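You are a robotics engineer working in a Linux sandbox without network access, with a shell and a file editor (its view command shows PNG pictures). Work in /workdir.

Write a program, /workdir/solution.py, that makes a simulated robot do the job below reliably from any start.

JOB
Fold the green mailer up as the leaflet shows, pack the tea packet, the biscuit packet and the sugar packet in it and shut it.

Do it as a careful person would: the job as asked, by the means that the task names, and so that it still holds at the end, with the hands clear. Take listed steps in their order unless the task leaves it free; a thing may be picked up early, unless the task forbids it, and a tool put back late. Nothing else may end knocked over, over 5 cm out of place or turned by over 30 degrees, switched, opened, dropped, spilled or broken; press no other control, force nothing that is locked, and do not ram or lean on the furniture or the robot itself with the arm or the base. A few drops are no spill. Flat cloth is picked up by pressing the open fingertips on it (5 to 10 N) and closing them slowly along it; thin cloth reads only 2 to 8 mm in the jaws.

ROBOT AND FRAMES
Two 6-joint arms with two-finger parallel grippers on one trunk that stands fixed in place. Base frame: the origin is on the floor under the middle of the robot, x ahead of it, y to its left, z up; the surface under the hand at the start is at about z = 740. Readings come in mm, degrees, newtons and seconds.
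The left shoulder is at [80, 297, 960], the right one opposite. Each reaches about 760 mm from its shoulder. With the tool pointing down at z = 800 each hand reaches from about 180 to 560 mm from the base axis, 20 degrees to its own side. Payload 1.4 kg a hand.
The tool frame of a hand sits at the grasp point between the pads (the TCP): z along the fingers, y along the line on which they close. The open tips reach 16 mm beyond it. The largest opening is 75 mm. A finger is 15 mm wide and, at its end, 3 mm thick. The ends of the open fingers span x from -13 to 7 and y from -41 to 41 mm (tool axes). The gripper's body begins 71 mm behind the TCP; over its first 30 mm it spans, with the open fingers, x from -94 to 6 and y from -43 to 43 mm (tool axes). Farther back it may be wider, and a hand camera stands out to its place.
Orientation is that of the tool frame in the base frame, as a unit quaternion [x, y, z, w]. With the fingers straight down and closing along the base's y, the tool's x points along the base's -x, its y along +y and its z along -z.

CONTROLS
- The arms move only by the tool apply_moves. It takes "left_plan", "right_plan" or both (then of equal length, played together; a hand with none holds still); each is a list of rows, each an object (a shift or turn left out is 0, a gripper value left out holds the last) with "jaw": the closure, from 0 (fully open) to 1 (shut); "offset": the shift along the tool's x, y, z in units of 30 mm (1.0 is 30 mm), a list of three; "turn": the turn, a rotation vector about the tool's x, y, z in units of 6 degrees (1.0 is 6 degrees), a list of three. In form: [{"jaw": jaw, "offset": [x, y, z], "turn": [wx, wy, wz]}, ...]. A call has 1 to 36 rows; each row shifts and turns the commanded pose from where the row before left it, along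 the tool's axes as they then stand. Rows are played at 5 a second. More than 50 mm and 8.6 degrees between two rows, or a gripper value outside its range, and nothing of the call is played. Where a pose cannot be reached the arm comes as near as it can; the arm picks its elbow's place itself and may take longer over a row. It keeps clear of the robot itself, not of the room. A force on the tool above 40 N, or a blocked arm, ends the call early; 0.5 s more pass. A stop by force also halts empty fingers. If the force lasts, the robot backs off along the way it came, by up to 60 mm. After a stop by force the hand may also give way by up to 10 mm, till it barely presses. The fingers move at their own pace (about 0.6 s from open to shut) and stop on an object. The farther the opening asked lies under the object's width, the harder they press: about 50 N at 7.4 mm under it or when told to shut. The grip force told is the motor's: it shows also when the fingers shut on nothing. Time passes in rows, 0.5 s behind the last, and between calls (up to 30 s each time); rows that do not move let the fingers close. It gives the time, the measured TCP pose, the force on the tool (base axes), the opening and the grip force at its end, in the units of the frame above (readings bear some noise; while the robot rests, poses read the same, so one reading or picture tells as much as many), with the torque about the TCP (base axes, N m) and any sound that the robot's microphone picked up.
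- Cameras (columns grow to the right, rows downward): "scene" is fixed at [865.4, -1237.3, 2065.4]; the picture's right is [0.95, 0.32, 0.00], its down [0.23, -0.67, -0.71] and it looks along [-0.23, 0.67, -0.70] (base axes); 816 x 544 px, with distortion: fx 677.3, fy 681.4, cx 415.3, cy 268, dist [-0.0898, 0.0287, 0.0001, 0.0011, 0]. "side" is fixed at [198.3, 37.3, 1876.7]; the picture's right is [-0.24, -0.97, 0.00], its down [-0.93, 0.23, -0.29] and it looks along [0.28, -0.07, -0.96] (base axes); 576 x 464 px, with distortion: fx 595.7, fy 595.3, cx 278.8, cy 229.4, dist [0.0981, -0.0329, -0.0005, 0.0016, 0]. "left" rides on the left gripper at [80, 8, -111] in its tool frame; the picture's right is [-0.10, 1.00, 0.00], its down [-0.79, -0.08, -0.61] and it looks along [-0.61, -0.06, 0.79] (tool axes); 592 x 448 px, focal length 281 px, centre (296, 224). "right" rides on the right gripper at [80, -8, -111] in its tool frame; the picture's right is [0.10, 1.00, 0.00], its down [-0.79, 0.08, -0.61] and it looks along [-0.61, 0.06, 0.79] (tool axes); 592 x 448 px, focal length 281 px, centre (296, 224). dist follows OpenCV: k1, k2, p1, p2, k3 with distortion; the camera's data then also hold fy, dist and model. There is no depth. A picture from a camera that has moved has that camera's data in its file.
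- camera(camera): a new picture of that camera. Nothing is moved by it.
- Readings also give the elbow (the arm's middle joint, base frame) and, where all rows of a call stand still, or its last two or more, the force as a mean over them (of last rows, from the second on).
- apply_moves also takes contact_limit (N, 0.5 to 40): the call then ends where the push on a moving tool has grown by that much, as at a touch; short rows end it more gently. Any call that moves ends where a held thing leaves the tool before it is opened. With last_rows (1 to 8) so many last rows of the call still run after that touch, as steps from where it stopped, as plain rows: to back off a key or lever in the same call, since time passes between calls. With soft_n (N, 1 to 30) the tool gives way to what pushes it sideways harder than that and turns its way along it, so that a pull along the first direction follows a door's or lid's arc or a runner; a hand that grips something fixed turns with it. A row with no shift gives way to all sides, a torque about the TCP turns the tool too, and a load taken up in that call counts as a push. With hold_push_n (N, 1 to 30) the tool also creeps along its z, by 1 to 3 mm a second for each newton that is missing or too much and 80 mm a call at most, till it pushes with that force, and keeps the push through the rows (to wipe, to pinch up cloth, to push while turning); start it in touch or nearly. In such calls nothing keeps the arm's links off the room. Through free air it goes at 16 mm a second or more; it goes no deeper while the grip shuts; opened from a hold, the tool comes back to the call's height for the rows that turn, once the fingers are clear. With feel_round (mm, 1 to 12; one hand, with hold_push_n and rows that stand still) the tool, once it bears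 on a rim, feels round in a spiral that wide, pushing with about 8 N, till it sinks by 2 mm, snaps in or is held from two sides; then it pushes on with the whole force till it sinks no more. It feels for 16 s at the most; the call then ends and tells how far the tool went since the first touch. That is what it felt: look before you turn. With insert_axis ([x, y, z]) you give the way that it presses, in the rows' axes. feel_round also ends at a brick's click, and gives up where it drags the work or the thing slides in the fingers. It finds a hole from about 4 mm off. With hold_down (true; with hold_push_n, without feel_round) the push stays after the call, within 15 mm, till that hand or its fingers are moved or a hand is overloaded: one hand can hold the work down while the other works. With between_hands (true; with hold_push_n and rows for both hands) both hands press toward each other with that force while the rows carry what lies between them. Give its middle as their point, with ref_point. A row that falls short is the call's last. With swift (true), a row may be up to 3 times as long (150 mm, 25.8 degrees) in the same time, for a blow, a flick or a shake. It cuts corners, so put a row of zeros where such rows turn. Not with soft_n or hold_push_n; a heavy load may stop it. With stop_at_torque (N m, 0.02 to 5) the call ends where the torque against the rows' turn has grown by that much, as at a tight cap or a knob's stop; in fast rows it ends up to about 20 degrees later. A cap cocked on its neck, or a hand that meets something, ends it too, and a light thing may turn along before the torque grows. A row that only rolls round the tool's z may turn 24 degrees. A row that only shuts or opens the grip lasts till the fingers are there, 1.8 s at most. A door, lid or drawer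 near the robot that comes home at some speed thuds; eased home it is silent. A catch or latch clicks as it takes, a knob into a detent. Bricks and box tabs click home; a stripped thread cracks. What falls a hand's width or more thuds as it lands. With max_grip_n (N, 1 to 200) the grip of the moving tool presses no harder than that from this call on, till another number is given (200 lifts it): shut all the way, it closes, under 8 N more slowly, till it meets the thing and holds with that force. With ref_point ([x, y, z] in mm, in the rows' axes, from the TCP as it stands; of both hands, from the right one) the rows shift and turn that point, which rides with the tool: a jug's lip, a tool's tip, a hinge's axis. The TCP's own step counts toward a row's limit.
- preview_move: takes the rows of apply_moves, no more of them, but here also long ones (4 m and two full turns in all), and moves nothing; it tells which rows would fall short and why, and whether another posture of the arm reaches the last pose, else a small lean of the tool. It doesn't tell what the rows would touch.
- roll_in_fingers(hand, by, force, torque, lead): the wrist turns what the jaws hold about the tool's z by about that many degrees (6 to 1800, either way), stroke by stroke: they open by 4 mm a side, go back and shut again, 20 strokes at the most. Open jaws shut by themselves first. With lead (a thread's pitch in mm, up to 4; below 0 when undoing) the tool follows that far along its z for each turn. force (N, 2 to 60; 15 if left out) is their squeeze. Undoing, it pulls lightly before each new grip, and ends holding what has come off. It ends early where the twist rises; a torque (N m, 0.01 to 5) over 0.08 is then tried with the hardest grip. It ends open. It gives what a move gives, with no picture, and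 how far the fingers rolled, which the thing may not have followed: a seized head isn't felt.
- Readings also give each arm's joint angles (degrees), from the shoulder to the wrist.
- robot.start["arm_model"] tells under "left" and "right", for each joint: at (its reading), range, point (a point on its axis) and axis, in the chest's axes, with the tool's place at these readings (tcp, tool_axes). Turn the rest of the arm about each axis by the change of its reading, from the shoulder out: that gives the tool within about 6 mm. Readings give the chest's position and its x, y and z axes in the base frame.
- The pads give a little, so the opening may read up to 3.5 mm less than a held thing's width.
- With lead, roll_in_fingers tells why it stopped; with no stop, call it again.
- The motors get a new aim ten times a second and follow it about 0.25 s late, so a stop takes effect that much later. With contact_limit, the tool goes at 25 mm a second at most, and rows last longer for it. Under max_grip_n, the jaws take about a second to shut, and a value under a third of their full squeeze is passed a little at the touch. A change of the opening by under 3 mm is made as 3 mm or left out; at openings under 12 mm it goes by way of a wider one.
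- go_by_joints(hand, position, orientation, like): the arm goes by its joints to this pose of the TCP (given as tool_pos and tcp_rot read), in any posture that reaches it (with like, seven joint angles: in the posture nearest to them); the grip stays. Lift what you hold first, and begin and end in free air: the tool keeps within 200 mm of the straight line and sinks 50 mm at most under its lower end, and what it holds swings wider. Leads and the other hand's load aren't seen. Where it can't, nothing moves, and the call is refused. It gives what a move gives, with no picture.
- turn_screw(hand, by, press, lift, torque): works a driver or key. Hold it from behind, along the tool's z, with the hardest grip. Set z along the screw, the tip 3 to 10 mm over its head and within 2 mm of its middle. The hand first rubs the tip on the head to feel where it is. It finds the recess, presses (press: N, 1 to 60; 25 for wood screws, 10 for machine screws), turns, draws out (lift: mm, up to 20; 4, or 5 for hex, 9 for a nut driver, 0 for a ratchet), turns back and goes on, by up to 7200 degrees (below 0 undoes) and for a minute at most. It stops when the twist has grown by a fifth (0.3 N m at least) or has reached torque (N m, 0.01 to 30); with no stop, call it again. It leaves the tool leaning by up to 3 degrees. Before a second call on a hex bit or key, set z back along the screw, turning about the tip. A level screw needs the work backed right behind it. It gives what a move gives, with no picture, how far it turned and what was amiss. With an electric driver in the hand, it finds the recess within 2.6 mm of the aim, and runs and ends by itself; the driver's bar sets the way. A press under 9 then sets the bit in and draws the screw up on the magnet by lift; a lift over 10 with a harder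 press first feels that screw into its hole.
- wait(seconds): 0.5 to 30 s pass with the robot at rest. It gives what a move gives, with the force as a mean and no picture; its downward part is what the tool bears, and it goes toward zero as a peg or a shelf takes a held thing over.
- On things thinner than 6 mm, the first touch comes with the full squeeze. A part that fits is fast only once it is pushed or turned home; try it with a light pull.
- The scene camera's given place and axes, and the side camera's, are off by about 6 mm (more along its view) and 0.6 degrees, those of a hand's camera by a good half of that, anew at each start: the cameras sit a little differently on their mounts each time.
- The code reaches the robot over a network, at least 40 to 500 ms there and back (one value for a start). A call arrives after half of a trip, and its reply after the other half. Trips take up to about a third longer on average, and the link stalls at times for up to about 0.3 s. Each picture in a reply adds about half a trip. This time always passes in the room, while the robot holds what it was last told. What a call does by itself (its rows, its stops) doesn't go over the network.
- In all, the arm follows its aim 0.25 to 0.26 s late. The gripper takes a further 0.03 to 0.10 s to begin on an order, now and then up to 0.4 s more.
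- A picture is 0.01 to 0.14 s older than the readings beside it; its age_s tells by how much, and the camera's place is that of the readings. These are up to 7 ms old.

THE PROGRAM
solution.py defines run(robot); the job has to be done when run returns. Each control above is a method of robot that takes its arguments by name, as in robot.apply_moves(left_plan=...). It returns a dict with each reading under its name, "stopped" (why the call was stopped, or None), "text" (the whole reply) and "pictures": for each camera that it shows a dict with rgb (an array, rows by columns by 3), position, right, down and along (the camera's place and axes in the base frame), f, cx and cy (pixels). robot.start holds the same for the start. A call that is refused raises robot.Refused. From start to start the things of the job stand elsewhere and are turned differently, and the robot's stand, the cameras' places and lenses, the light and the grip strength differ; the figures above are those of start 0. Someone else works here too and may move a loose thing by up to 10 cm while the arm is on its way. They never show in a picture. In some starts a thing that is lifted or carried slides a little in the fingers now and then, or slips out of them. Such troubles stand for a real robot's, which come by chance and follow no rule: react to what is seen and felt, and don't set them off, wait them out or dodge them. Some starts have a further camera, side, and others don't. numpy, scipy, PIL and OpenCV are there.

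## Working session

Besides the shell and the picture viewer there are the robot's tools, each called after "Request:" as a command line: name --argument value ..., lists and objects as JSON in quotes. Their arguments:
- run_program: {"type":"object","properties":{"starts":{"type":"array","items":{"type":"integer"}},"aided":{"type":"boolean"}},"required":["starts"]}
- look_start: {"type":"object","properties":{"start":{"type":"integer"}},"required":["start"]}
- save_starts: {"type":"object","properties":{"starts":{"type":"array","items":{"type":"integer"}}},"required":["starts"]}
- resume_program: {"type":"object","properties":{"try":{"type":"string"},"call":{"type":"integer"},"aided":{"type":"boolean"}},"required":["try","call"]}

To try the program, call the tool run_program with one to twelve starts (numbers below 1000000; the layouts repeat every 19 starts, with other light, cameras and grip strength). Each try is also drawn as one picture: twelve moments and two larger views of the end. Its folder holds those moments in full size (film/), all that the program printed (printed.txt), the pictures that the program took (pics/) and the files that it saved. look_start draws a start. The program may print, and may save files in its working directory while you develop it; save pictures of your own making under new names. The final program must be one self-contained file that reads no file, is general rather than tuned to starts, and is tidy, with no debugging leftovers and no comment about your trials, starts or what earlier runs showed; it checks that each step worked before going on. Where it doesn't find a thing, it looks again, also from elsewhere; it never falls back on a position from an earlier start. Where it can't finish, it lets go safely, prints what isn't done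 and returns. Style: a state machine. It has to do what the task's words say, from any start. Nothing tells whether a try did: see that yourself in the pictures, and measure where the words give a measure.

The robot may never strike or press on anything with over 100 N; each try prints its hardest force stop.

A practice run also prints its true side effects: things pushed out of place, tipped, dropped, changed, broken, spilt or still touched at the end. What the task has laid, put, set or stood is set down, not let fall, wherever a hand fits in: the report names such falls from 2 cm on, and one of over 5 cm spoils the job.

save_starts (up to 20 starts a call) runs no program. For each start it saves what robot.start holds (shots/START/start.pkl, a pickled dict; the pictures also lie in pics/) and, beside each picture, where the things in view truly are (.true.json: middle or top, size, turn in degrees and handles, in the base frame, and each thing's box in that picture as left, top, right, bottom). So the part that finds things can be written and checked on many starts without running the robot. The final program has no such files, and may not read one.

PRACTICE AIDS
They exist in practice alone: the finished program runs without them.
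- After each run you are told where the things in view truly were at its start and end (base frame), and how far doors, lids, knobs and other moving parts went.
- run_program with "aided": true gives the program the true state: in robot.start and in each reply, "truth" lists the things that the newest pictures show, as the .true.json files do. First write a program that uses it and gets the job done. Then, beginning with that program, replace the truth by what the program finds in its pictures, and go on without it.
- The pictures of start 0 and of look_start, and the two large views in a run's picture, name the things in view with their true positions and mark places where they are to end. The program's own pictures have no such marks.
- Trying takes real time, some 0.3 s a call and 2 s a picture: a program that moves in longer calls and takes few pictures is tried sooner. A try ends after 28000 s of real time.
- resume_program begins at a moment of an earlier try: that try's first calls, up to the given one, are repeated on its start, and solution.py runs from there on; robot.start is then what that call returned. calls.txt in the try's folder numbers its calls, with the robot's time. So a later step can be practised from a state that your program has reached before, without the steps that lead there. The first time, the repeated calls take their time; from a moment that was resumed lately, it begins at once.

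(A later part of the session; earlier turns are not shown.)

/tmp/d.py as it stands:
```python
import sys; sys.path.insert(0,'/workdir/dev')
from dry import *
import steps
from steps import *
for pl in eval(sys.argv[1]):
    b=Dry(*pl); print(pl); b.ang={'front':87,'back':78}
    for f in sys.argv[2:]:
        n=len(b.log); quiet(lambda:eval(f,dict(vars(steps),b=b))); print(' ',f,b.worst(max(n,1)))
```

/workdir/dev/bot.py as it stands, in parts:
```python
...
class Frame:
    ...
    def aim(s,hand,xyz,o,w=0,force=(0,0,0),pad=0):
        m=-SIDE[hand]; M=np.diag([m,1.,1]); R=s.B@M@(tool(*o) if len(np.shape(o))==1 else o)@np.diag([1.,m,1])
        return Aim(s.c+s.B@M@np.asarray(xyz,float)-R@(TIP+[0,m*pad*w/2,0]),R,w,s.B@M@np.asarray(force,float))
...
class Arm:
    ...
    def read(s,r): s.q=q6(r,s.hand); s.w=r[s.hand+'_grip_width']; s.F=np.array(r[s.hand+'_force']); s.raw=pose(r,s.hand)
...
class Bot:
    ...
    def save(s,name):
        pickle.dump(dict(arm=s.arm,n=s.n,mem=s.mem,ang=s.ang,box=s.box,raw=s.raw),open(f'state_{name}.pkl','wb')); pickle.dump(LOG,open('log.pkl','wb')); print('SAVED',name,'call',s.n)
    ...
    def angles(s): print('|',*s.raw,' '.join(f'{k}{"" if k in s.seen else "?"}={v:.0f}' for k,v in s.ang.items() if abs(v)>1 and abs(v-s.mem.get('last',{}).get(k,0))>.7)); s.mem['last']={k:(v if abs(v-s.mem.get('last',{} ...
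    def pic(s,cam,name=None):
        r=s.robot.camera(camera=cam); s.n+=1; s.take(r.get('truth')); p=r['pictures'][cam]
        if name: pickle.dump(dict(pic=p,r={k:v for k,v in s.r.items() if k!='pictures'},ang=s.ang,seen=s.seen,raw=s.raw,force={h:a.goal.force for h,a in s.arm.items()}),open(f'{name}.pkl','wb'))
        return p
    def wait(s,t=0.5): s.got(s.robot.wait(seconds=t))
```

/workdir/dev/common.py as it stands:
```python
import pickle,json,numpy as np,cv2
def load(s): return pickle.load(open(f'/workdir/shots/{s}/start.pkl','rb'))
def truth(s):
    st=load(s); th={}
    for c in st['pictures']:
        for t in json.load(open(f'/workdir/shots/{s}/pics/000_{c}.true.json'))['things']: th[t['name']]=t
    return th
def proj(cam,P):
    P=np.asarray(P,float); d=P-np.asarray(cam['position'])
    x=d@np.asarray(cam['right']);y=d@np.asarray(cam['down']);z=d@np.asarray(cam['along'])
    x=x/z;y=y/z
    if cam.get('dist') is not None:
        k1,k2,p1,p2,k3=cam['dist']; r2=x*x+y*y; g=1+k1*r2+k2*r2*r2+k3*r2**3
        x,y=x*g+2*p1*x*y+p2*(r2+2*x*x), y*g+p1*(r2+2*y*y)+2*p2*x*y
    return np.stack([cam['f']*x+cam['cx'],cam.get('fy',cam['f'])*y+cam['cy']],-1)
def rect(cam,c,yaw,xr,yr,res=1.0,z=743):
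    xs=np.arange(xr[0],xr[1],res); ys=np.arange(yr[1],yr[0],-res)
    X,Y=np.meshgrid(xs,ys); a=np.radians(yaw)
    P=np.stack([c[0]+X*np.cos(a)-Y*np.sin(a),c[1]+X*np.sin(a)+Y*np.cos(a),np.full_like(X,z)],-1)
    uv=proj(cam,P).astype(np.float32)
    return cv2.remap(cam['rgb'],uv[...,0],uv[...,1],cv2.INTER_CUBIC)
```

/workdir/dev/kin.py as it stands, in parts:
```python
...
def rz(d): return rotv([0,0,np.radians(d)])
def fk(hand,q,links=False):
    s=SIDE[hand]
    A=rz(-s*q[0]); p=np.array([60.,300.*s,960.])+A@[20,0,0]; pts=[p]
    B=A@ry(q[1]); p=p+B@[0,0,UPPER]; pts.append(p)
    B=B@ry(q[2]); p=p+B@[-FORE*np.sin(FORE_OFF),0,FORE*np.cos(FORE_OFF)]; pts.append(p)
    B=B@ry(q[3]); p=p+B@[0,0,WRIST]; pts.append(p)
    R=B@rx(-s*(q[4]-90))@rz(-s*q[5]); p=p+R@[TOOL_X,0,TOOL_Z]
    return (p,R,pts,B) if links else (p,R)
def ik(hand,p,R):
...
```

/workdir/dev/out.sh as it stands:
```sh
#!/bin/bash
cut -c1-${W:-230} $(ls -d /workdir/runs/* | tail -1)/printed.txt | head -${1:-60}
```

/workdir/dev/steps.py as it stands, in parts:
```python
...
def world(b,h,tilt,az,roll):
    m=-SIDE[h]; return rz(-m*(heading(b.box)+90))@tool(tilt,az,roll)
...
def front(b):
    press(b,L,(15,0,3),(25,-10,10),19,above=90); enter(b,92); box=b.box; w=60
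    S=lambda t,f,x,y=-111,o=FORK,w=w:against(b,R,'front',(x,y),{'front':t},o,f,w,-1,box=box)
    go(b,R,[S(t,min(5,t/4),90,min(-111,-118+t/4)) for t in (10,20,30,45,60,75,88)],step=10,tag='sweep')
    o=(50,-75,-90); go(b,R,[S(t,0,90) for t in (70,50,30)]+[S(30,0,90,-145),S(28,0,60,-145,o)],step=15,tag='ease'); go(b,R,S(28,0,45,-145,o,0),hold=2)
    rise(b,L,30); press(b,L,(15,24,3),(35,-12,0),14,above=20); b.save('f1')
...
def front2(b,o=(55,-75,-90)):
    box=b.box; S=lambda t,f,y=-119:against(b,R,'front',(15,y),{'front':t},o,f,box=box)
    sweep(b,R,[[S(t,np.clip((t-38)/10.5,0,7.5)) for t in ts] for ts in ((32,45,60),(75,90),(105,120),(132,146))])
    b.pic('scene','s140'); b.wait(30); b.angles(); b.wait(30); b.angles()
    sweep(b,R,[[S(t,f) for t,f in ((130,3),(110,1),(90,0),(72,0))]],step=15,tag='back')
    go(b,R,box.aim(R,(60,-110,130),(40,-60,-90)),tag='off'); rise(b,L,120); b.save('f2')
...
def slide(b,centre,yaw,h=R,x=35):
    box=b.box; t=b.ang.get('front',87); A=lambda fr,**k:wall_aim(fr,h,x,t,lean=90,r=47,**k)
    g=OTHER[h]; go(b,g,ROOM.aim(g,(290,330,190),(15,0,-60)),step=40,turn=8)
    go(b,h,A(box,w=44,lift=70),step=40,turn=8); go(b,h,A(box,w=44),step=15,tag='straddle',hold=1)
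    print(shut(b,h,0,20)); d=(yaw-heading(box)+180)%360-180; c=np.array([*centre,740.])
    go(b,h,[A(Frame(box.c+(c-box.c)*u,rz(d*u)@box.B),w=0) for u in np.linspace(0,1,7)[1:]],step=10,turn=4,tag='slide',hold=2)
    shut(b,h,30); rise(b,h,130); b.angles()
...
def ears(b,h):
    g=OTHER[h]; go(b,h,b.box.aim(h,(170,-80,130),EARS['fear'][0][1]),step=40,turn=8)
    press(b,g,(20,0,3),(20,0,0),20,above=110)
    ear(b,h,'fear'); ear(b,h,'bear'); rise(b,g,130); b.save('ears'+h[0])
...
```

```bash
cd /workdir; cat dev/plan.py; ls runs/042_start12; cat runs/042_start12/printed.txt | cut -c1-220 | head -40
```

```text
import numpy as np, itertools
from scipy.ndimage import distance_transform_edt
from bot import *
import geo
from geo import draw,stack
from model import PANELS,frames,CARD,inside
BOX=Frame([412,15,740],rz(-90))
def place(x,y,yaw): BOX.c=np.array([x,y,740.]); BOX.B=rz(yaw)
G0=np.array([-330,-300,-12.]); GS=3.0; GN=(220,220,110)
def grid(angles,ignore=(),hand='right'):
    if hand=='left': angles=mirror(angles); ignore=mirror({k:0 for k in ignore})
    occ=np.ones(GN,bool)
    for n,(R,t) in frames(angles).items():
        if n in ignore: continue
        poly=np.array(PANELS[n][3],float); lo,hi=poly.min(0),poly.max(0)
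        p=np.stack(np.meshgrid(np.arange(lo[0],hi[0]+.1,2),np.arange(lo[1],hi[1]+.1,2)),-1).reshape(-1,2); p=p[inside(poly,p,.1)]
        i=np.round((np.c_[p,np.full(len(p),1.5)]@R.T+t-G0)/GS).astype(int); i=i[((i>=0)&(i<GN)).all(1)]; occ[tuple(i.T)]=False
    return (distance_transform_edt(occ)*GS-2).astype(np.float32)
def sparse(hand,w):
    P,N=geo.cloud(hand,w); d=np.linalg.norm(P[:,[0,2]]-TIP[[0,2]],axis=1); out=[]
    for lo,hi,st in ((0,35,3.5),(35,999,8)):
        Q=P[(d>=lo)&(d<hi)]; _,i=np.unique(np.round(Q/st),axis=0,return_index=True); out.append(Q[i])
    return np.vstack(out)
def mirror(angles): return {(k[:-1]+{'L':'R','R':'L'}[k[-1]] if k[-1] in 'LR' else k):v for k,v in angles.items()}
def aim(hand,f,o):
    w=f.get('w',0); pad=f.get('pad',0); p=np.array(f['xyz'],float)
    if 'n' in f: p=p-np.array(f['n'])*clearance(o,w,pad,f['n'])
    return BOX.aim(hand,p,o,w,pad=pad)
def pushing(panel,xy,ang,side=0,**kw):
    R,t=frames(ang)[panel]; key=panel
    return dict(xyz=R@[*xy,3*side]+t,n=R[:,2]*(1-2*side),ang=ang,ignore=(panel,)+kw.pop('ignore',()),push=(panel,),sign=1-2*side,**kw)
def score(hand,f,O):
    """f: xyz,w,pad,ang,ignore,other(Aim),free(mm from tip that may touch). Returns slack per orientation and its parts."""
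    box=BOX; w=f.get('w',0); P=sparse(hand,w); D=grid(f.get('ang',{}),f.get('ignore',()),hand); m=-SIDE[hand]; pad=f.get('pad',0)
    d=np.linalg.norm(P[:,[0,2]]-TIP[[0,2]],axis=1); use=d>f.get('free',16)
    if pad: use|=(P[:,1]*m*pad<0)&f.get('other_finger',True); d=np.where(P[:,1]*m*pad<0,np.maximum(d,40),d) if f.get('other_finger',True) else d
    near=P[(d<90)&(d>12)]; nw=1/np.clip(d[(d<90)&(d>12)]/60,.25,1); FR=frames(f.get('ang',{}))
    P=P[use]; wt=1/np.clip(d[use]/60,.25,1); oth='left' if hand=='right' else 'right'
    tree=geo.cKDTree(geo.world(oth,f['other'][:2],f['other'].w)[0]) if f.get('other') is not None else None
    out=np.full((len(O),5),-99.); Q=np.zeros((len(O),6))
    for i,o in enumerate(O):
        a=aim(hand,f,o); q,mg=ik(hand,a.p,a.R); out[i,0]=mg; Q[i]=q
        if mg<2: continue
        W=P@a.R.T+a.p; L=(W-box.c)@box.B; out[i,1]=(L[:,2]*wt).min()
        if out[i,1]<-2: continue
        g=np.clip(np.round((L-G0)/GS).astype(int),0,np.array(GN)-1); out[i,2]=(D[tuple(g.T)]*wt).min()
        for n in f.get('push',()):
            R,t=FR[n]; K=((near@a.R.T+a.p-box.c)@box.B*[m,1,1]-t)@R; k=inside(PANELS[n][3],K[:,:2],1.0)
            if k.any(): out[i,2]=min(out[i,2],((1.5+f.get('sign',1)*(1.5-K[k,2])-1.0)*nw[k]).min())
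        if out[i,2]<-4: continue
        _,_,pts,B=fk(hand,q,True); ctr=np.array([pts[3],pts[2],(pts[2]+pts[3])/2,pts[3]+45*B[:,0]]+[pts[2]+(pts[1]-pts[2])*u for u in (.25,.5)])
        g=np.clip(np.round(((ctr-box.c)@box.B-G0)/GS).astype(int),0,np.array(GN)-1); out[i,2]=min(out[i,2],D[tuple(g.T)].min()-40)
        A=np.vstack([W[::7],ctr]); r=np.r_[np.zeros(len(W[::7])),np.full(len(ctr),38)]
        board=np.maximum(A[:,0]-150,A[:,2]-890)-r; leaf=np.maximum(np.maximum(585+(A[:,2]-740)*.25-A[:,0],A[:,1]+140),A[:,2]-1010)-r
        out[i,3]=min(board.min(),leaf.min(),(A[:,2]-740-r)[-6:].min()); out[i,4]=(tree.query(A,distance_upper_bound=120)[0].clip(0,120)-r).min() if tree else 120
    slack=np.min([out[:,0]*.8,out[:,1]*1.2,out[:,2],out[:,3]*.5,(out[:,4]-25)*.5],0)
    return slack,out,Q
def orients(tilts=range(0,71,10),azs=range(-120,121,15),rolls=range(-180,180,15)):
    return [(t,a,r) for t in tilts for a in (azs if t else [0]) for r in rolls]
def search(hand,F,O=None,cap=14,smooth=.04,top=1):
    O=O or orients(); S=[]
    for f in F:
        Of=f.get('O',O); s,out,Q=score(hand,f,Of); k=np.argsort(-s)[:700]; k=k[s[k]>min(-3,s.max()-2)]
        S.append(([Of[i] for i in k],s[k],out[k],Q[k],Rot.from_matrix([tool(*Of[i]) for i in k]).as_quat()))
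    cost=lambda s:np.maximum(cap-s,0)**2/cap-.01*np.minimum(s,30)
    C=cost(S[0][1]); back=[]
    for a,b in zip(S,S[1:]):
        d=2*np.degrees(np.arccos(np.clip(np.abs(a[4]@b[4].T),0,1))); T=C[:,None]+smooth*d+smooth*d*d/20+100*(np.abs(a[3][:,None]-b[3][None]).max(-1)>60); back.append(T.argmin(0)); C=T.min(0)+cost(b[1])
    res=[]
    for j in np.argsort(C)[:top]:
        idx=[j]
        for bk in back[::-1]: idx.append(bk[idx[-1]])
        idx=idx[::-1]; res.append([s[0][i] for s,i in zip(S,idx)])
        for f,s,i in zip(F,S,idx): print(np.round(f['xyz']),s[0][i],'slack %.0f'%s[1][i],'joint,table,card,room,other',s[2][i].round(0),'best %.0f'%s[1].max())
        print()
    return res[0]
def check(hand,F,O):
    for f,o in zip(F,O):
        s,out,Q=score(hand,f,[o]); print(np.round(f['xyz']),o,'slack %.0f'%s[0],out[0].round(0),Q[0].round(0))
def show(hand,F,O,views=((200,25),(270,8)),cols=2,**kw):
    oth='left' if hand=='right' else 'right'; ims=[]
    for f,o in zip(F,O):
        a=aim(hand,f,o); hs=[(hand,a[:2],a.w)]
        if f.get('other') is not None: hs.append((oth,f['other'][:2],f['other'].w))
        ims.append(draw((BOX.c,BOX.B),mirror(f.get('ang',{})) if hand=='left' else f.get('ang',{}),hs,views=views,size=400,**kw))
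    stack(ims,cols=cols)

def fixed(hand,F,O,top=3,rows=None):
    S=np.array([score(hand,f,O)[0] for f in F]); m=(S if rows is None else S[rows]).min(0)+.02*S.clip(-5,25).mean(0)
    for k in np.argsort(-m)[:top]: print(O[k],S[:,k].round(0))
    return O[int(np.argmax(m))]
b115.pkl
b140.pkl
b158.pkl
b170.pkl
b85.pkl
calls.txt
e.pkl
film
film.png
log.pkl
pics
printed.txt
solution.py
state_k.pkl
63 press r at[ -1.  -33.2   1.7] e[-1.  -2.2 -3.5] F[-0.6  2.9  6.5] w0 | [410.0, 50.0, 741.0] -52.0 0 back=53
64 behind l at[ 54.4 123.4  51.6] e[-0.6 -0.4 -3.8] F[ 1.4 -1.7  1. ] w0 | [410.0, 50.0, 741.0] -52.0 0 
65 sweep l at[53.1 69.  82.2] e[-1.9 -4.8 -2.3] F[-0.2  5.  -1.5] w0 | [410.0, 50.0, 741.0] -52.0 0 back=87
67 sweep l at[55.1 21.3 74.7] e[ 0.1 -7.7 -5.5] F[-0.9  3.3 -1.1] w0 | [410.0, 50.0, 741.0] -52.0 0 back=121
69 sweep l at[55.4  1.5 59.9] e[0.2 1.9 1.3] F[2.3 6.4 4.3] w0 | [409.0, 49.0, 741.0] -51.0 0 back=138 bearL=-5 lid=-5
71 sweep l at[56.  -3.9 52. ] e[-0.1  4.7 11.4] F[ 6.3  8.4 13.3] w0 | [409.0, 48.0, 741.0] -51.0 0 back=144 bearL=-18 lid=-13
73 sweep l at[55.9 -6.9 45.4] e[-1.   2.6 18.7] F[ 6.   6.8 17.5] w0 | [409.0, 47.0, 741.0] -51.0 0 back=149 bearL=-33 lid=-20
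| [409.0, 47.0, 741.0] -50.0 0 bearR=-46 back=152 bearL=-42 lid=-24
76 ease l at[53.  85.  81.1] e[-0.8 -0.6 -1.8] F[ 0.7 -2.8  2.3] w0 | [409.0, 47.0, 741.0] -50.0 0 bearR=-25 back=88 bearL=-22 lid=-9 tuck=-1
77 off l at[225.   59.6 108.5] e[ 0.2 -1.  -1.5] F[ 0.1  2.3 -1.3] w0 | [409.0, 47.0, 741.0] -50.0 0 
SAVED k call 78
{'fearR': 14.9, 'front': 0.4, 'outerR': 0.1, 'innerL': -0.0, 'topR': 0.0, 'topL': -0.1, 'fearL': 0.1, 'innerR': 0.0, 'outerL': 0.1, 'bearR': -24.8, 'back': 88.3, 'bearL': -22.4, 'wingL': 0.2, 'lid': -9.1, 'wingR': 0.1, '
```

View /workdir/start0/pics/000_scene.png

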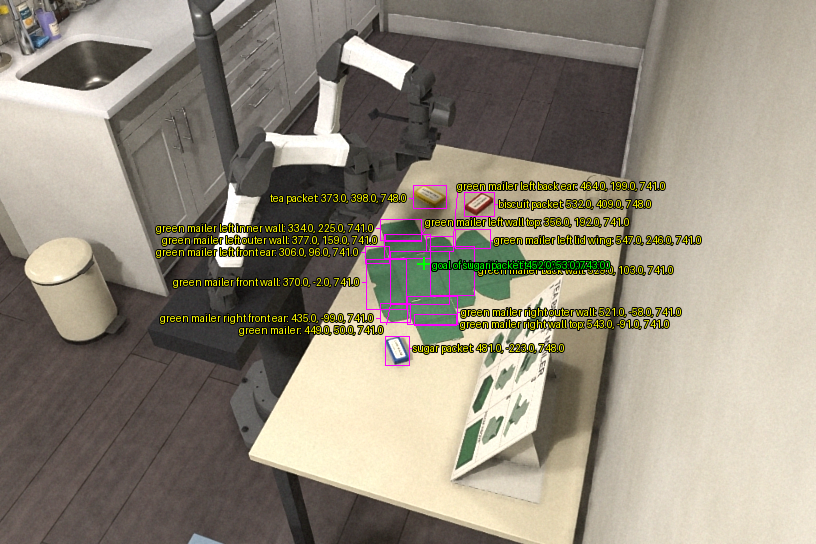

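```bash
cd /workdir; python3 - <<'E'
import re
s=open('dev/steps.py').read()
s=s.replace("(105,120),(132,146))])\n    b.pic('scene','s140'); b.wait(30); b.angles(); b.wait(30); b.angles()","(105,120),(132,146),(152,))])\n    b.pic('scene','s140'); b.wait(25); b.angles()")
s=s.replace("np.clip((t-38)/10.5,0,7.5)) for t in ts] for ts in ((32,45,60)","np.clip((t-38)/10.5,0,7.5)+max(0,t-146)/5) for t in ts] for ts in ((32,45,60)")
open('dev/steps.py','w').write(s)
E
cat > solution.py <<'E'
import sys; sys.path.insert(0,'/workdir/dev')
from steps import *
def run(robot):
    b=Bot(robot,('042','k'))
    front(b); front2(b); slide(b,(395,10),-90); b.save('s'); b.pic('scene','s')
    ears(b,R); b.pic('scene','earsR'); ears(b,L); b.pic('scene','earsL')
E
python3 /tmp/d.py "[(409,47,-50)]" "front(b)" "front2(b)"; python3 /tmp/d.py "[(395,10,-90)]" "ears(b,R)" "ears(b,L)"
```

```text
(409, 47, -50)
  front(b) joint 17@3go:9  board 20@10go:9  leaf 99@1go:9  hands 20@1go:9  dp 87@2press  
  front2(b) joint 20@15sweep  board 20@15sweep  leaf 99@15sweep  hands 28@20back  dp 90@17sweep  
(395, 10, -90)
  ears(b,R) joint 8@4go:9  board 30@4go:9  leaf 32@12behind  hands 38@8sweep  dp 84@15sweep  
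  ears(b,L) joint 8@24behind  board 22@24behind  leaf 99@19go:9  hands 40@27sweep  dp 87@34sweep  
```

Request:
resume_program --try "042_start12" --call 78 --aided true

```text
start 12: the program crashed; ended at 316 s after 53 calls; force stops 0; side effects: none; picture: runs/045_start12/film.png
truly, at the start (base frame, mm): green mailer middle [408.0, 50.0, 741.0], turned -90.0 degrees; tea packet middle [303.0, 476.0, 748.0], turned 45.0 degrees; green mailer inside top [412.0, 50.0, 743.0], turned -90.0 degrees; biscuit packet middle [433.0, 354.0, 748.0], turned -27.0 degrees; sugar packet middle [297.0, -202.0, 748.0], turned -116.0 degrees; green mailer right front ear middle [314.0, -67.0, 741.0], turned to -0.0 degrees (shut 90.0, open 0.0); green mailer front wall middle [313.0, 49.0, 741.0], turned to -0.0 degrees (shut 90.0, open 0.0); green mailer right outer wall middle [408.0, -80.0, 741.0], turned to -0.0 degrees (shut 90.0, open 0.0); green mailer left inner wall middle [407.0, 259.0, 741.0], turned to 0.0 degrees (shut 90.0, open 0.0); green mailer right wall top middle [408.0, -120.0, 741.0], turned to 0.0 degrees (shut 90.0, open 0.0); green mailer left wall top middle [407.0, 220.0, 741.0], turned to 0.0 degrees (shut 90.0, open 0.0); green mailer left front ear middle [313.0, 166.0, 741.0], turned to -0.0 degrees (shut 90.0, open 0.0); green mailer right inner wall middle [408.0, -159.0, 741.0], turned to 0.0 degrees (shut 90.0, open 0.0); green mailer left outer wall middle [407.0, 180.0, 741.0], turned to -0.0 degrees (shut 90.0, open 0.0); green mailer right back ear middle [502.0, -66.0, 741.0], turned to 0.0 degrees (shut 90.0, open 0.0); green mailer back wall middle [503.0, 50.0, 741.0], turned to -0.0 degrees (shut 90.0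, open 0.0)
truly, at the end (base frame, mm): green mailer middle [401.0, 11.0, 741.0], turned -89.0 degrees; tea packet middle [303.0, 476.0, 748.0], turned 45.0 degrees; green mailer inside top [405.0, 11.0, 743.0], turned -89.0 degrees; biscuit packet middle [468.0, 452.0, 748.0], turned 0.0 degrees; sugar packet middle [403.0, -396.0, 748.0], turned 180.0 degrees; green mailer right back ear middle [479.0, -102.0, 774.0], turned to -24.6 degrees (shut 90.0, open 0.0); green mailer back wall middle [466.0, 12.0, 778.0], turned to 79.9 degrees (shut 90.0, open 0.0); green mailer front wall middle [315.0, 9.0, 766.0], turned to 41.8 degrees (shut 90.0, open 0.0); green mailer right lid wing middle [494.0, -97.0, 867.0], turned to 0.1 degrees (shut 90.0, open 0.0); green mailer left outer wall middle [399.0, 141.0, 742.0], turned to 0.0 degrees (shut 90.0, open 0.0); green mailer left back ear middle [474.0, 126.0, 774.0], turned to -22.1 degrees (shut 90.0, open 0.0); green mailer right wall top middle [404.0, -159.0, 742.0], turned to 0.5 degrees (shut 90.0, open 0.0); green mailer right outer wall middle [403.0, -119.0, 742.0], turned to 0.0 degrees (shut 90.0, open 0.0); green mailer left front ear middle [314.0, 126.0, 765.0], turned to 0.0 degrees (shut 90.0, open 0.0); green mailer right inner wall middle [405.0, -198.0, 742.0], turned to -0.0 degrees (shut 90.0, open 0.0); green mailer lid middle [492.0, 12.0, 868.0], turned to -9.4 degrees (shut 90.0, open 0.0)
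truly, parts that move: green mailer right front ear turns from 90 (shut) to 0 (open) degrees: -0 at the start, -0 to 113 on the way, 65.1 at the end; green mailer front wall turns from 90 (shut) to 0 (open) degrees: -0 at the start, -0 to 107.7 on the way, 41.8 at the end; green mailer right outer wall turns from 90 (shut) to 0 (open) degrees: -0 at the start, -2.9 to 0.2 on the way, 0 at the end; green mailer left inner wall turns from 90 (shut) to 0 (open) degrees: 0 at the start, 0 to 0 on the way, 0 at the end; green mailer right wall top turns from 90 (shut) to 0 (open) degrees: 0 at the start, 0 to 0.7 on the way, 0.5 at the end; green mailer left wall top turns from 90 (shut) to 0 (open) degrees: 0 at the start, -0.1 to 0 on the way, -0 at the end; green mailer left front ear turns from 90 (shut) to 0 (open) degrees: -0 at the start, -0 to 0.1 on the way, 0 at the end; green mailer right inner wall turns from 90 (shut) to 0 (open) degrees: 0 at the start, 0 to 0 on the way, -0 at the end
.9 -6.7 -4.7] F[ 0.2 -3.3  2.2] w0 122 sweep l at[18.6  0.4  5.7] e[-1.4  0.4 -0.3] F[-0.5  0.4 22. ] w0 | [401.0, 11.0, 741.0] -89.0 0 fearR=46 front=61
123 sweep r at[ 94.2 -20.2  19.5] e[-2.3 -3.3 -1.8] F[ 1.9 -2.3  1.4] w0 123 sweep l at[19.3 -1.   4.8] e[-0.7 -1.  -1.2] F[ 1.   1.1 22.9] w0 | [401.0, 11.0, 741.0] -89.0 0 fearR=86 front=53
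124 sweep r at[ 64.  -31.1  15.2] e[-2.5 -7.6 -6.5] F[ 1.5  3.5 -1.3] w0 124 sweep l at[20.2  0.3  5.7] e[ 0.2  0.3 -0.3] F[ 1.6 -1.7 22.3] w0 | [401.0, 11.0, 741.0] -89.0 0 fearR=113 front=37
| [401.0, 11.0, 741.0] -89.0 0 
127 ease r at[129.2 -35.   22.4] e[-0.6 -1.5 -2.5] F[-1.   1.3 -3. ] w0 127 ease l at[19.9  0.5  4.9] e[-0.1  0.5 -1.1] F[-0.4 -0.5 22. ] w0 | [401.0, 11.0, 741.0] -89.0 0 fearR=65 front=42
128 up r at[164.8 -25.7  95.6] e[-0.2 -0.7  0.6] F[-0.5  0.1 -1.1] w0 | [401.0, 11.0, 741.0] -89.0 0 
  ! the right forearm leant on something, up to 15 N | stopped in row 13 (right hand): the arm was blocked (forearm on something outside); the commanded p
  halt left [19.1  0.6  7.7] [-0.4  0.4  5.8] [0.03, -0.02, -0.01] 0.0
  halt right [152.1 105.2  27.6] [ 0.4  6.  -1.8] [0.02, 0.05, -0.02] 0.0
Traceback (most recent call last):
  File "solution.py", line 6, in run
    ears(b,R); b.pic('scene','earsR'); ears(b,L); b.pic('scene','earsL')
    ~~~~^^^^^
  File "/workdir/dev/steps.py", line 167, in ears
    ear(b,h,'fear'); ear(b,h,'bear'); rise(b,g,130); b.save('ears'+h[0])
                     ~~~^^^^^^^^^^^^
  File "/workdir/dev/steps.py", line 158, in ear
    go(b,h,[box.aim(h,(170,s*20 if s>0 else -75,95),EARS[name][0][1]),raised(far,30),far],step=30,turn=8); b.settle(h,3)
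    ~~^^^^^^^^^^^^^^^^^^^^^^^^^^^^^^^^^^^^^^^^^^^^^^^^^^^^^^^^^^^^^^^^^^^^^^^^^^^^^^^^^^^^^^^^^^^^^^^^^^^
  File "/workdir/dev/steps.py", line 9, in go
    def go(b,h,way,**kw): return b.move(**{h:way},**kw)
                                 ~~~~~~^^^^^^^^^^^^^^^^
  File "/workdir/dev/bot.py", line 115, in move
    if not(again and why and 'passed its limit' in why): raise Halt(why or 'out of reach')
                                                         ^^^^^^^^^^^^^^^^^^^^^^^^^^^^^^^^^
bot.Halt: stopped in row 13 (right hand): the arm was blocked (forearm on something outside); the commanded pose is now the measured one
```

```bash
cd /workdir; W=250 dev/out.sh 50
```

```text
81 press l at[20.4 -2.4  5.9] e[-1.4  0.8 -0.6] F[ 0.7 -0.3 20.8] w0 | [415.0, 43.0, 741.0] -53.0 0 back=87
85 under r at[ 122.2 -102.5   25.5] e[-1.   0.3 -1.1] F[ 1.1 -1.5  2.4] w60 | [415.0, 43.0, 741.0] -53.0 0 
86 in r at[  91.4 -104.3   26.1] e[ 4.2  0.4 -1.5] F[ 5.6 -1.9 -0.8] w60 | [415.0, 43.0, 741.0] -53.0 0 fearR=19 front=6
87 sweep r at[ 90. -59.  74.] e[ 7.  -0.9 -5.8] F[ 1.1 -6.1  0.7] w60 | [418.0, 45.0, 741.0] -51.0 0 fearR=17 front=76
88 ease r at[  48.3 -124.5   60.5] e[-2.2 -1.9 -2.6] F[ 1.3  0.7 -2.4] w60 | [418.0, 45.0, 741.0] -51.0 0 fearR=15 front=36
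93 press l at[12.4 26.5  8.5] e[-4.   2.7  1.3] F[ 0.6  0.1 15.5] w0 | [419.0, 44.0, 741.0] -51.0 0 
SAVED f1 call 93
94 sweep r at[ 14.9 -95.2  46.8] e[-0.1 -2.  -4.2] F[ 0.7 -3.1 -2.8] w0 94 sweep l at[12.1 24.7  8.1] e[-4.3  0.9  0.9] F[ 2.  -0.3 17.7] w0 | [419.0, 44.0, 741.0] -51.0 0 front=57
95 sweep r at[ 15.  -66.   55.9] e[ 0.  -2.3 -5.6] F[ 0.1 -6.   1.7] w0 95 sweep l at[11.5 23.2  8.2] e[-4.9 -0.7  1. ] F[ 2.5  1.8 18. ] w0 | [419.0, 44.0, 741.0] -51.0 0 front=88
96 sweep r at[ 10.6 -52.7  33. ] e[ -4.4 -20.5 -22.3] F[ -0.3 -11.6   4.3] w0 96 sweep l at[11.3 23.4  9.4] e[-5.1 -0.4  2.2] F[ 1.9  2.4 17.7] w0 | [419.0, 44.0, 743.0] -51.0 1 front=108 outerR=-3 outerL=1
97 sweep r at[  2.3 -62.4   0.1] e[ -6.  -35.9 -38.1] F[ -0.4 -12.6   6.1] w0 97 sweep l at[11.6 19.6  8.6] e[-6.9  7.3  1.4] F[ 0.5  1.5 14.4] w0 | [432.0, 50.0, 741.0] -44.0 0 fearR=14 front=68 back=84
98 sweep r at[  2.6 -61.7  -0.5] e[ -6.1 -38.7 -33.6] F[  1.1 -20.   15.9] w0 98 sweep l at[12.1 19.9  7.9] e[-6.5  7.5  0.6] F[ 1.4  2.  14.5] w0 | [432.0, 50.0, 742.0] -44.0 0 
| [433.0, 50.0, 741.0] -44.0 0 
101 back r at[ -1.8 -96.3  56.6] e[-0.8  1.1 -0.5] F[ 0.5  2.7 -2.7] w0 101 back l at[12.7 20.7  8.1] e[-6.6  9.1  0.9] F[ 2.  -0.7 15.3] w0 | [433.0, 50.0, 741.0] -44.0 0 front=56 back=82
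102 off r at[  38.9 -135.1  128.3] e[-1.3 -4.6 -1.7] F[-0.5  0.8 -1.4] w0 | [433.0, 50.0, 741.0] -44.0 0 front=55
SAVED f2 call 103
106 straddle r at[ 34.8 -87.1  37.8] e[-0.2 -0.9 -2. ] F[-1.4  0.3  0.1] w44 | [433.0, 50.0, 741.0] -44.0 0 
2.7
111 slide r at[ 31.  -66.9  50.2] e[-1.5 14.8 10.3] F[-0.5  2.4  0.8] w3 | [390.0, 9.0, 742.0] -89.0 0 front=85 back=80
| [401.0, 11.0, 741.0] -89.0 0 front=55
SAVED s call 114
119 press l at[21.5 -0.3  4.3] e[ 1.5 -0.3 -1.6] F[-0.8 -0.1 21.6] w0 | [401.0, 11.0, 741.0] -89.0 0 
121 behind r at[129.6 -84.2  11.6] e[-1.4 -1.1  0.2] F[0.7 0.1 3.3] w0 | [401.0, 11.0, 741.0] -89.0 0 
122 sweep r at[122.9 -46.   24.6] e[ 0.9 -6.7 -4.7] F[ 0.2 -3.3  2.2] w0 122 sweep l at[18.6  0.4  5.7] e[-1.4  0.4 -0.3] F[-0.5  0.4 22. ] w0 | [401.0, 11.0, 741.0] -89.0 0 fearR=46 front=61
123 sweep r at[ 94.2 -20.2  19.5] e[-2.3 -3.3 -1.8] F[ 1.9 -2.3  1.4] w0 123 sweep l at[19.3 -1.   4.8] e[-0.7 -1.  -1.2] F[ 1.   1.1 22.9] w0 | [401.0, 11.0, 741.0] -89.0 0 fearR=86 front=53
124 sweep r at[ 64.  -31.1  15.2] e[-2.5 -7.6 -6.5] F[ 1.5  3.5 -1.3] w0 124 sweep l at[20.2  0.3  5.7] e[ 0.2  0.3 -0.3] F[ 1.6 -1.7 22.3] w0 | [401.0, 11.0, 741.0] -89.0 0 fearR=113 front=37
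| [401.0, 11.0, 741.0] -89.0 0 
127 ease r at[129.2 -35.   22.4] e[-0.6 -1.5 -2.5] F[-1.   1.3 -3. ] w0 127 ease l at[19.9  0.5  4.9] e[-0.1  0.5 -1.1] F[-0.4 -0.5 22. ] w0 | [401.0, 11.0, 741.0] -89.0 0 fearR=65 front=42
128 up r at[164.8 -25.7  95.6] e[-0.2 -0.7  0.6] F[-0.5  0.1 -1.1] w0 | [401.0, 11.0, 741.0] -89.0 0 
  ! the right forearm leant on something, up to 15 N | stopped in row 13 (right hand): the arm was blocked (forearm on something outside); the commanded p
  halt left [19.1  0.6  7.7] [-0.4  0.4  5.8] [0.03, -0.02, -0.01] 0.0
  halt right [152.1 105.2  27.6] [ 0.4  6.  -1.8] [0.02, 0.05, -0.02] 0.0
Traceback (most recent call last):
  File "solution.py", line 6, in run
    ears(b,R); b.pic('scene','earsR'); ears(b,L); b.pic('scene','earsL')
    ~~~~^^^^^
  File "/workdir/dev/steps.py", line 167, in ears
    ear(b,h,'fear'); ear(b,h,'bear'); rise(b,g,130); b.save('ears'+h[0])
                     ~~~^^^^^^^^^^^^
  File "/workdir/dev/steps.py", line 158, in ear
    go(b,h,[box.aim(h,(170,s*20 if s>0 else -75,95),EARS[name][0][1]),raised(far,30),far],step=30,turn=8); b.settle(h,3)
    ~~^^^^^^^^^^^^^^^^^^^^^^^^^^^^^^^^^^^^^^^^^^^^^^^^^^^^^^^^^^^^^^^^^^^^^^^^^^^^^^^^^^^^^^^^^^^^^^^^^^^
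  File "/workdir/dev/steps.py", line 9, in go
    def go(b,h,way,**kw): return b.move(**{h:way},**kw)
                                 ~~~~~~^^^^^^^^^^^^^^^^
  File "/workdir/dev/bot.py", line 115, in move
```

View /workdir/runs/045_start12/film.png

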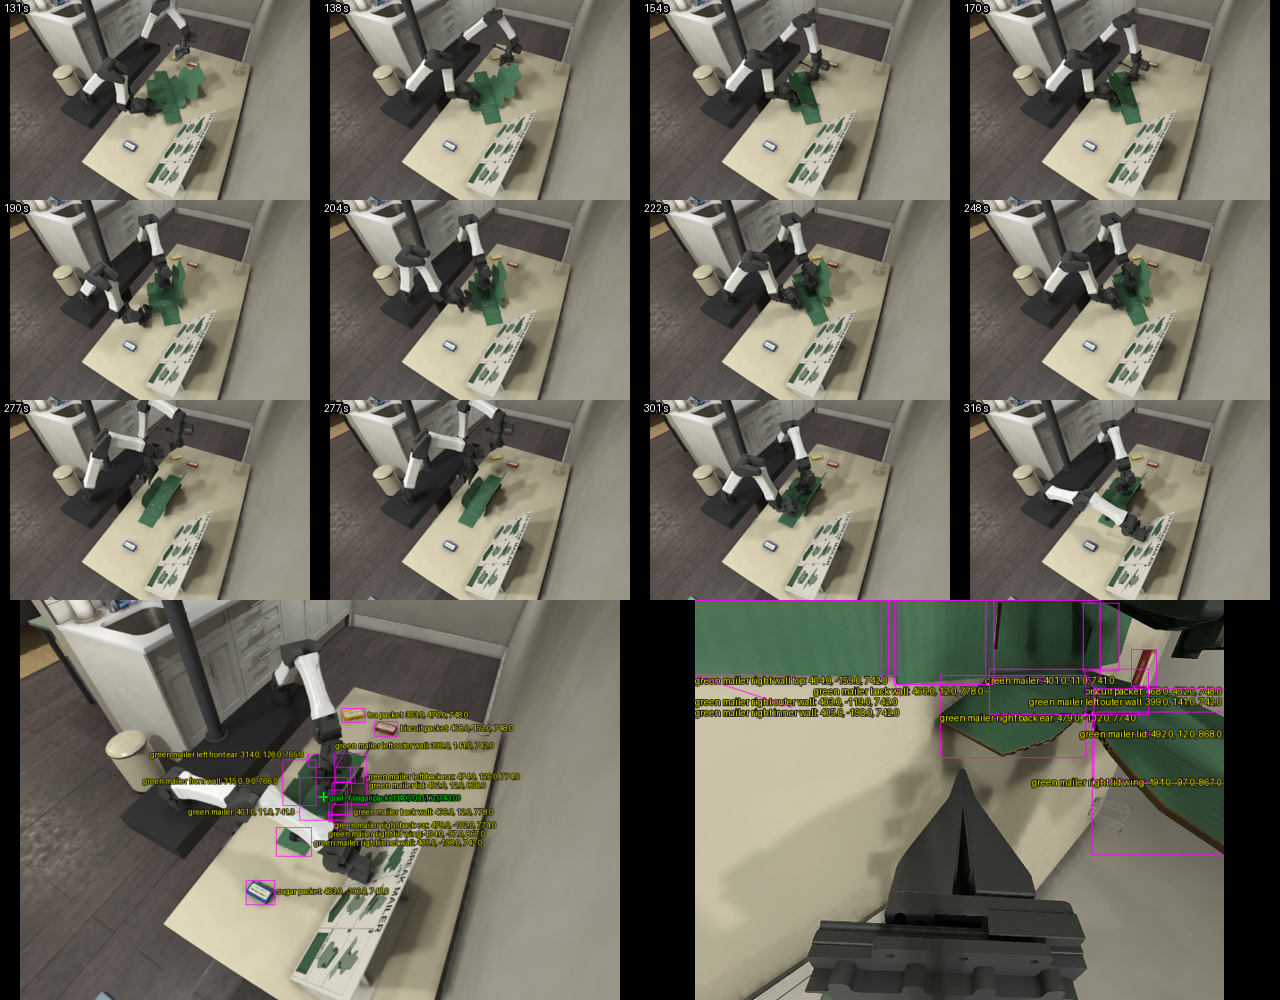

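```bash
cd /workdir; cut -c1-250 runs/037_start12/printed.txt | head -40; cat runs/037_start12/solution.py; cut -c1-200 runs/036_start12/printed.txt | head -30
```

```text
{'fearR': 15.2, 'front': 38.2, 'outerR': 0.0, 'innerL': -0.0, 'topR': 0.0, 'topL': -0.1, 'fearL': 0.1, 'innerR': -0.0, 'outerL': 0.1, 'bearR': -1.0, 'back': 79.0, 'bearL': -1.0, 'wingL': 0.1, 'lid': 0.5, 'wingR': 0.1, 'tuck': -1.3}
89 sweep r at[ 15.9 -94.8  46.8] e[ 0.9 -1.6 -4.3] F[ 0.4 -1.6 -4. ] w0 89 sweep l at[10.2 23.2  7.5] e[-5.5 -1.4  0.2] F[ 3.6 -0.4 19.6] w0 | [412.0, 45.0, 741.0] -50.0 0 front=58
90 sweep r at[ 17.4 -63.9  58.7] e[ 2.4 -0.2 -2.8] F[ 0.3 -5.5  1.1] w0 90 sweep l at[ 9.3 21.9  7.8] e[-6.5 -2.7  0.5] F[ 2.   1.4 18.1] w0 | [412.0, 45.0, 741.0] -50.0 0 front=91
91 sweep r at[ 18.5 -33.6  49.3] e[ 2.8 -0.7 -6. ] F[ 0.1 -6.4  2.3] w0 91 sweep l at[ 8.7 21.3  7.6] e[-6.3 -2.7  0.4] F[ 2.1  3.2 17. ] w0 | [412.0, 46.0, 741.0] -50.0 0 fearR=2 front=121 back=78
92 sweep r at[ 18.  -16.2  34.8] e[ 2.2 -4.2 -3.5] F[ 0.8 -9.9 10. ] w0 92 sweep l at[ 7.8 22.7  8.3] e[-7.2 -1.3  1. ] F[ 1.3  0.6 17.5] w0 | [412.0, 46.0, 741.0] -50.0 0 fearR=-16 front=143 fearL=-15
| [413.0, 46.0, 741.0] -50.0 0 fearR=-25 front=145 fearL=-24
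| [414.0, 46.0, 741.0] -50.0 0 
96 back r at[ 12.9 -84.9  56.7] e[-1.6 -0.5 -0.4] F[-0.8  2.2 -1.4] w0 96 back l at[ 9.7 25.5  8.4] e[-6.6  3.   1.1] F[ 1.6 -2.2 17.8] w0 | [414.0, 46.0, 741.0] -50.0 0 fearR=-7 front=87 fearL=-10
97 off r at[  58.1 -115.9  130.5] e[-1.4 -3.7  0.5] F[-1.3 -0.5 -1.9] w0 | [414.0, 46.0, 741.0] -50.0 0 
SAVED f2 call 98
86.9 78.1
86.9 78.1
86.9 78.1
import sys; sys.path.insert(0,'/workdir/dev')
from steps import *
def run(robot):
    b=Bot(robot,('036','f1')); print(b.ang)
    front2(b)
    for _ in range(3): b.wait(15); print(b.ang['front'],b.ang['back'])
    b.pic('scene','b')
grasp 15.0
2 down r at[ 248.9 -110.6    0.2] e[-3.1  0.4 -2.8] F[-0.8  0.8  0.5] w63 | [408.0, 50.0, 741.0] -90.0 0 
37.3
6 set r at[451.9  -7.9   4.8] e[1.9 0.1 1.8] F[0.5 0.3 3.9] w37 | [408.0, 50.0, 741.0] -90.0 0 
(array([ 403., -396.,  748.]), 180.0, [72.0, 38.0, 16.0])
grasp 15.0
11 down l at[305.5  27.5   2.1] e[ 1.5  2.5 -0.9] F[-0.7  0.5  1. ] w72 | [408.0, 50.0, 741.0] -90.0 0 
47.5
14 set l at[404.5  63.7   2.7] e[ 4.5  1.7 -0.3] F[-0.3  1.6  3.9] w48 | [408.0, 50.0, 741.0] -90.0 0 
(array([468., 452., 748.]), 0.0, [88.0, 48.0, 16.0])
21 drag l at[94.  72.3  7.3] e[-6.5  2.9  2.3] F[-2.5  5.7  9.4] w0 21 drag r at[100.6   9.8   2. ] e[-0.2  0.1 -3. ] F[ 1.9 -4.8  7.7] w0 | [413.0, 53.0, 741.0] -52.0 0 
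| [413.0, 53.0, 741.0] -52.0 0 
25 drag l at[ 75.8 107.7   7.7] e[-9.2  5.9  2.7] F[-1.8  5.7  8.3] w0 25 drag r at[ 84.1 -28.7   1.4] e[ 0.3 -5.7 -3.6] F[-3.3 -6.   8.5] w0 | [414.0, 52.0, 741.0] -51.0 0 
| [414.0, 52.0, 741.0] -51.0 0 
29 drag l at[ 74.6 109.8   7.7] e[-9.9  7.2  2.7] F[-3.   6.3  6.3] w0 29 drag r at[ 83.7 -29.    2.1] e[ 0.4 -5.3 -2.9] F[-1.1 -6.2 10.6] w0 | [414.0, 52.0, 741.0] -51.0 0 
| [414.0, 52.0, 741.0] -51.0 0 
SAVED b call 31
35 press l at[ 55.4 -93.6   4. ] e[ 0.4 -1.6 -2.1] F[ 0.6  0.2 25.4] w0 | [414.0, 52.0, 742.0] -51.0 0 
41 pry r at[114.4 -93.4  22.5] e[ 27.4  -2.  -28.4] F[10.4  6.   0.7] w41 | [414.0, 51.0, 742.0] -51.0 0 fearR=23
42 off r at[132.9 -97.4  73.7] e[ 7.1 -6.  -3.7] F[-1.9 -3.8 -0.8] w40 42 off l at[ 57.2 -92.8   3.6] e[ 1.5 -1.4 -2.5] F[ 1.6 -1.7 27. ] w0 | [414.0, 51.0, 742.0] -51.0 0 fearR=13
SAVED e call 43
46 press l at[ 28.7 104.5   6. ] e[-1.3  0.5 -1.3] F[-1.1  3.6 14.3] w0 | [414.0, 51.0, 742.0] -51.0 0 
50 under r at[ 124.  -102.9   26.7] e[ 0.9 -0.2  0. ] F[ 0.1 -2.5  2.2] w60 | [414.0, 51.0, 742.0] -51.0 0 fearR=14
51 in r at[  87.7 -110.5   26. ] e[-8.9 -5.9 -1.6] F[ 2.6 -0.1 -1.8] w60 | [413.0, 52.0, 743.0] -51.0 1 fearR=15 front=1 back=2
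52 flip r at[ 98.8  58.8 171.1] e[ 4.3 -0.2 -0.4] F[-1.5 -6.8  1.2] w60 | [477.0, 103.0, 796.0] -51.0 113 fearR=20 front=4 back=113
| [478.0, 103.0, 796.0] -51.0 114 
54 ease r at[ 94.4 -67.6 143.9] e[ 0.1  0.2 -0.2] F[ 1.   3.3 -1.6] w60 | [438.0, 71.0, 794.0] -51.0 63 fearR=15 front=1 back=62
55 fork r at[ 67.6 -57.4 126.3] e[-1.7 -2.5 -2.9] F[-0.4 -3.2  0.4] w60 | [435.0, 69.0, 792.0] -51.0 59 back=59
57 away l at[230.4 104.8 100.2] e[0.2 0.4 0.2] F[-0.6  2.1 -1.2] w0 | [433.0, 68.0, 791.0] -51.0 57 back?=56
58 topple r at[ 68.9 -97.5  20.7] e[-0.9  0.5 -0.5] F[-1.3 -0.7  1.2] w25 | [412.0, 51.0, 751.0] -51.0 9 
```

```bash
cd /workdir; ls runs/045_start12/film runs/045_start12/pics; python3 - <<'E'
import json
d=json.load(open('shots/12/pics/000_scene.true.json'))
for t in d['things']:
    if 'mailer' not in t['name']: print(t)
print(d.keys())
E
ls shots/12/pics; tail -5 runs/045_start12/calls.txt | cut -c1-300
```

```text
runs/045_start12/film:
00_131s.png
01_138s.png
02_154s.png
03_170s.png
04_190s.png
05_204s.png
06_222s.png
07_248s.png
08_277s.png
09_277s.png
10_301s.png
11_316s.png

runs/045_start12/pics:
130_scene.json
130_scene.png
149_scene.json
149_scene.png
160_scene.json
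160_scene.png
{'name': 'tea packet', 'centre': [303.0, 476.0, 748.0], 'size': [92.0, 54.0, 17.0], 'yaw': 45.0, 'tilt': 0, 'foot_top_z': [740.0, 757.0], 'box': [437, 147, 469, 166]}
{'name': 'biscuit packet', 'centre': [433.0, 354.0, 748.0], 'size': [88.0, 48.0, 16.0], 'yaw': -27.0, 'tilt': 0, 'foot_top_z': [740.0, 756.0], 'box': [460, 177, 491, 203]}
{'name': 'sugar packet', 'centre': [297.0, -202.0, 748.0], 'size': [72.0, 38.0, 16.0], 'yaw': -116.0, 'tilt': 0, 'foot_top_z': [740.0, 756.0], 'box': [319, 295, 353, 325]}
dict_keys(['time_s', 'things'])
000_left.json
000_left.png
000_left.true.json
000_right.json
000_right.png
000_right.true.json
000_scene.json
000_scene.png
000_scene.true.json
000_side.json
000_side.png
000_side.true.json
127 308.9 s apply_moves
128 310.6 s apply_moves
129 313.8 s apply_moves
130 314.6 s go_by_joints
131 315.4 s go_by_joints
```

View /workdir/shots/12/pics/000_scene.png

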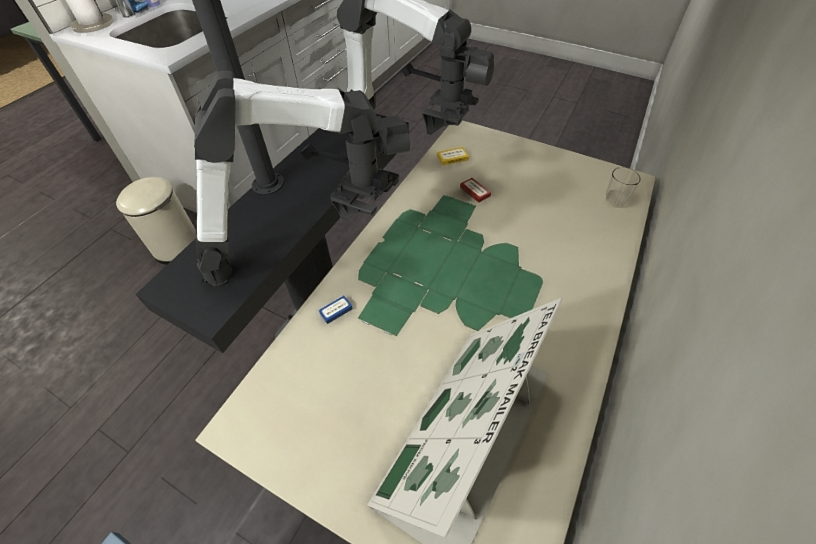

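```bash
cd /workdir; cat > /tmp/l.py <<'E'
import sys; sys.path.insert(0,'/workdir/dev')
from common import *
from steps import *
import geo
cam=load(12)['pictures']['scene']
def ray(u,v):
    K=np.array([[cam['f'],0,cam['cx']],[0,cam['fy'],cam['cy']],[0,0,1]]); x,y=cv2.undistortPoints(np.array([[[u,v]]],float),K,np.array(cam['dist']))[0,0]
    return np.array(cam['along'])+x*np.array(cam['right'])+y*np.array(cam['down'])
def at(u,v,z):
    d=ray(u,v); p=np.array(cam['position']); return p+d*(z-p[2])/d[2]
for z in (740,760,780): print(z,at(457,337,z),at(369,504,z))
for z in (950,980,1010,1040): print(z,at(559,299,z),at(445,535,z))
box=Frame([401,11,740],rz(-89)); a=box.aim(R,(152,105,27.6),(48,8,-98)); q,m=ik(R,a.p,a.R); print(q,m); p,Rm,pts,B=fk(R,q,True); print(np.array(pts),B)
P,N=geo.world(R,(a.p,a.R),0)
for n in set(N): k=np.argmax(P[N==n][:,0]); print(n,P[N==n][k])
E
python3 /tmp/l.py
```

```text
740 [ 592.5 -124.2  740. ] [ 592.9 -527.7  740. ]
760 [ 595.8 -135.4  760. ] [ 596.1 -529.7  760. ]
780 [ 599.1 -146.6  780. ] [ 599.4 -531.8  780. ]
950 [769.3 -75.  950. ] [ 740.6 -534.3  950. ]
980 [767.9 -99.2 980. ] [ 740.4 -538.   980. ]
1010 [ 766.5 -123.4 1010. ] [ 740.3 -541.7 1010. ]
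1040 [ 765.1 -147.5 1040. ] [ 740.2 -545.4 1040. ]
[ 3.4 77.4 40.  68.7 42.3 -0.3] 11.295551005382457
[[  80.  -298.8  960. ]
 [ 337.2 -283.5 1017.6]
 [ 581.8 -269.   957.8]
 [ 573.9 -269.5  884.4]] [[-1.  -0.1 -0.1]
 [-0.1  1.  -0. ]
 [ 0.1  0.  -1. ]]
f+0 [ 540.1 -152.7  786.1]
f+1 [ 562.7 -161.1  804.3]
motor [ 607.  -288.3  900.8]
f-3 [ 609.3 -191.2  808.1]
stalk [ 542.1 -250.6  871.2]
f-0 [ 539.9 -157.1  781.3]
l4 [ 609.5 -265.7  954.8]
f-1 [ 562.2 -171.5  793. ]
f+3 [ 610.2 -175.   825.7]
j4 [ 615.8 -305.1  962.1]
f+2 [ 609.  -167.6  819.1]
cam [ 463.8 -235.   875.4]
body [ 617.4 -187.9  868.6]
f-2 [ 608.2 -183.4  801.9]
j5 [ 612.3 -282.2  906.5]
fore [ 588.2 -268.9  985.1]
```

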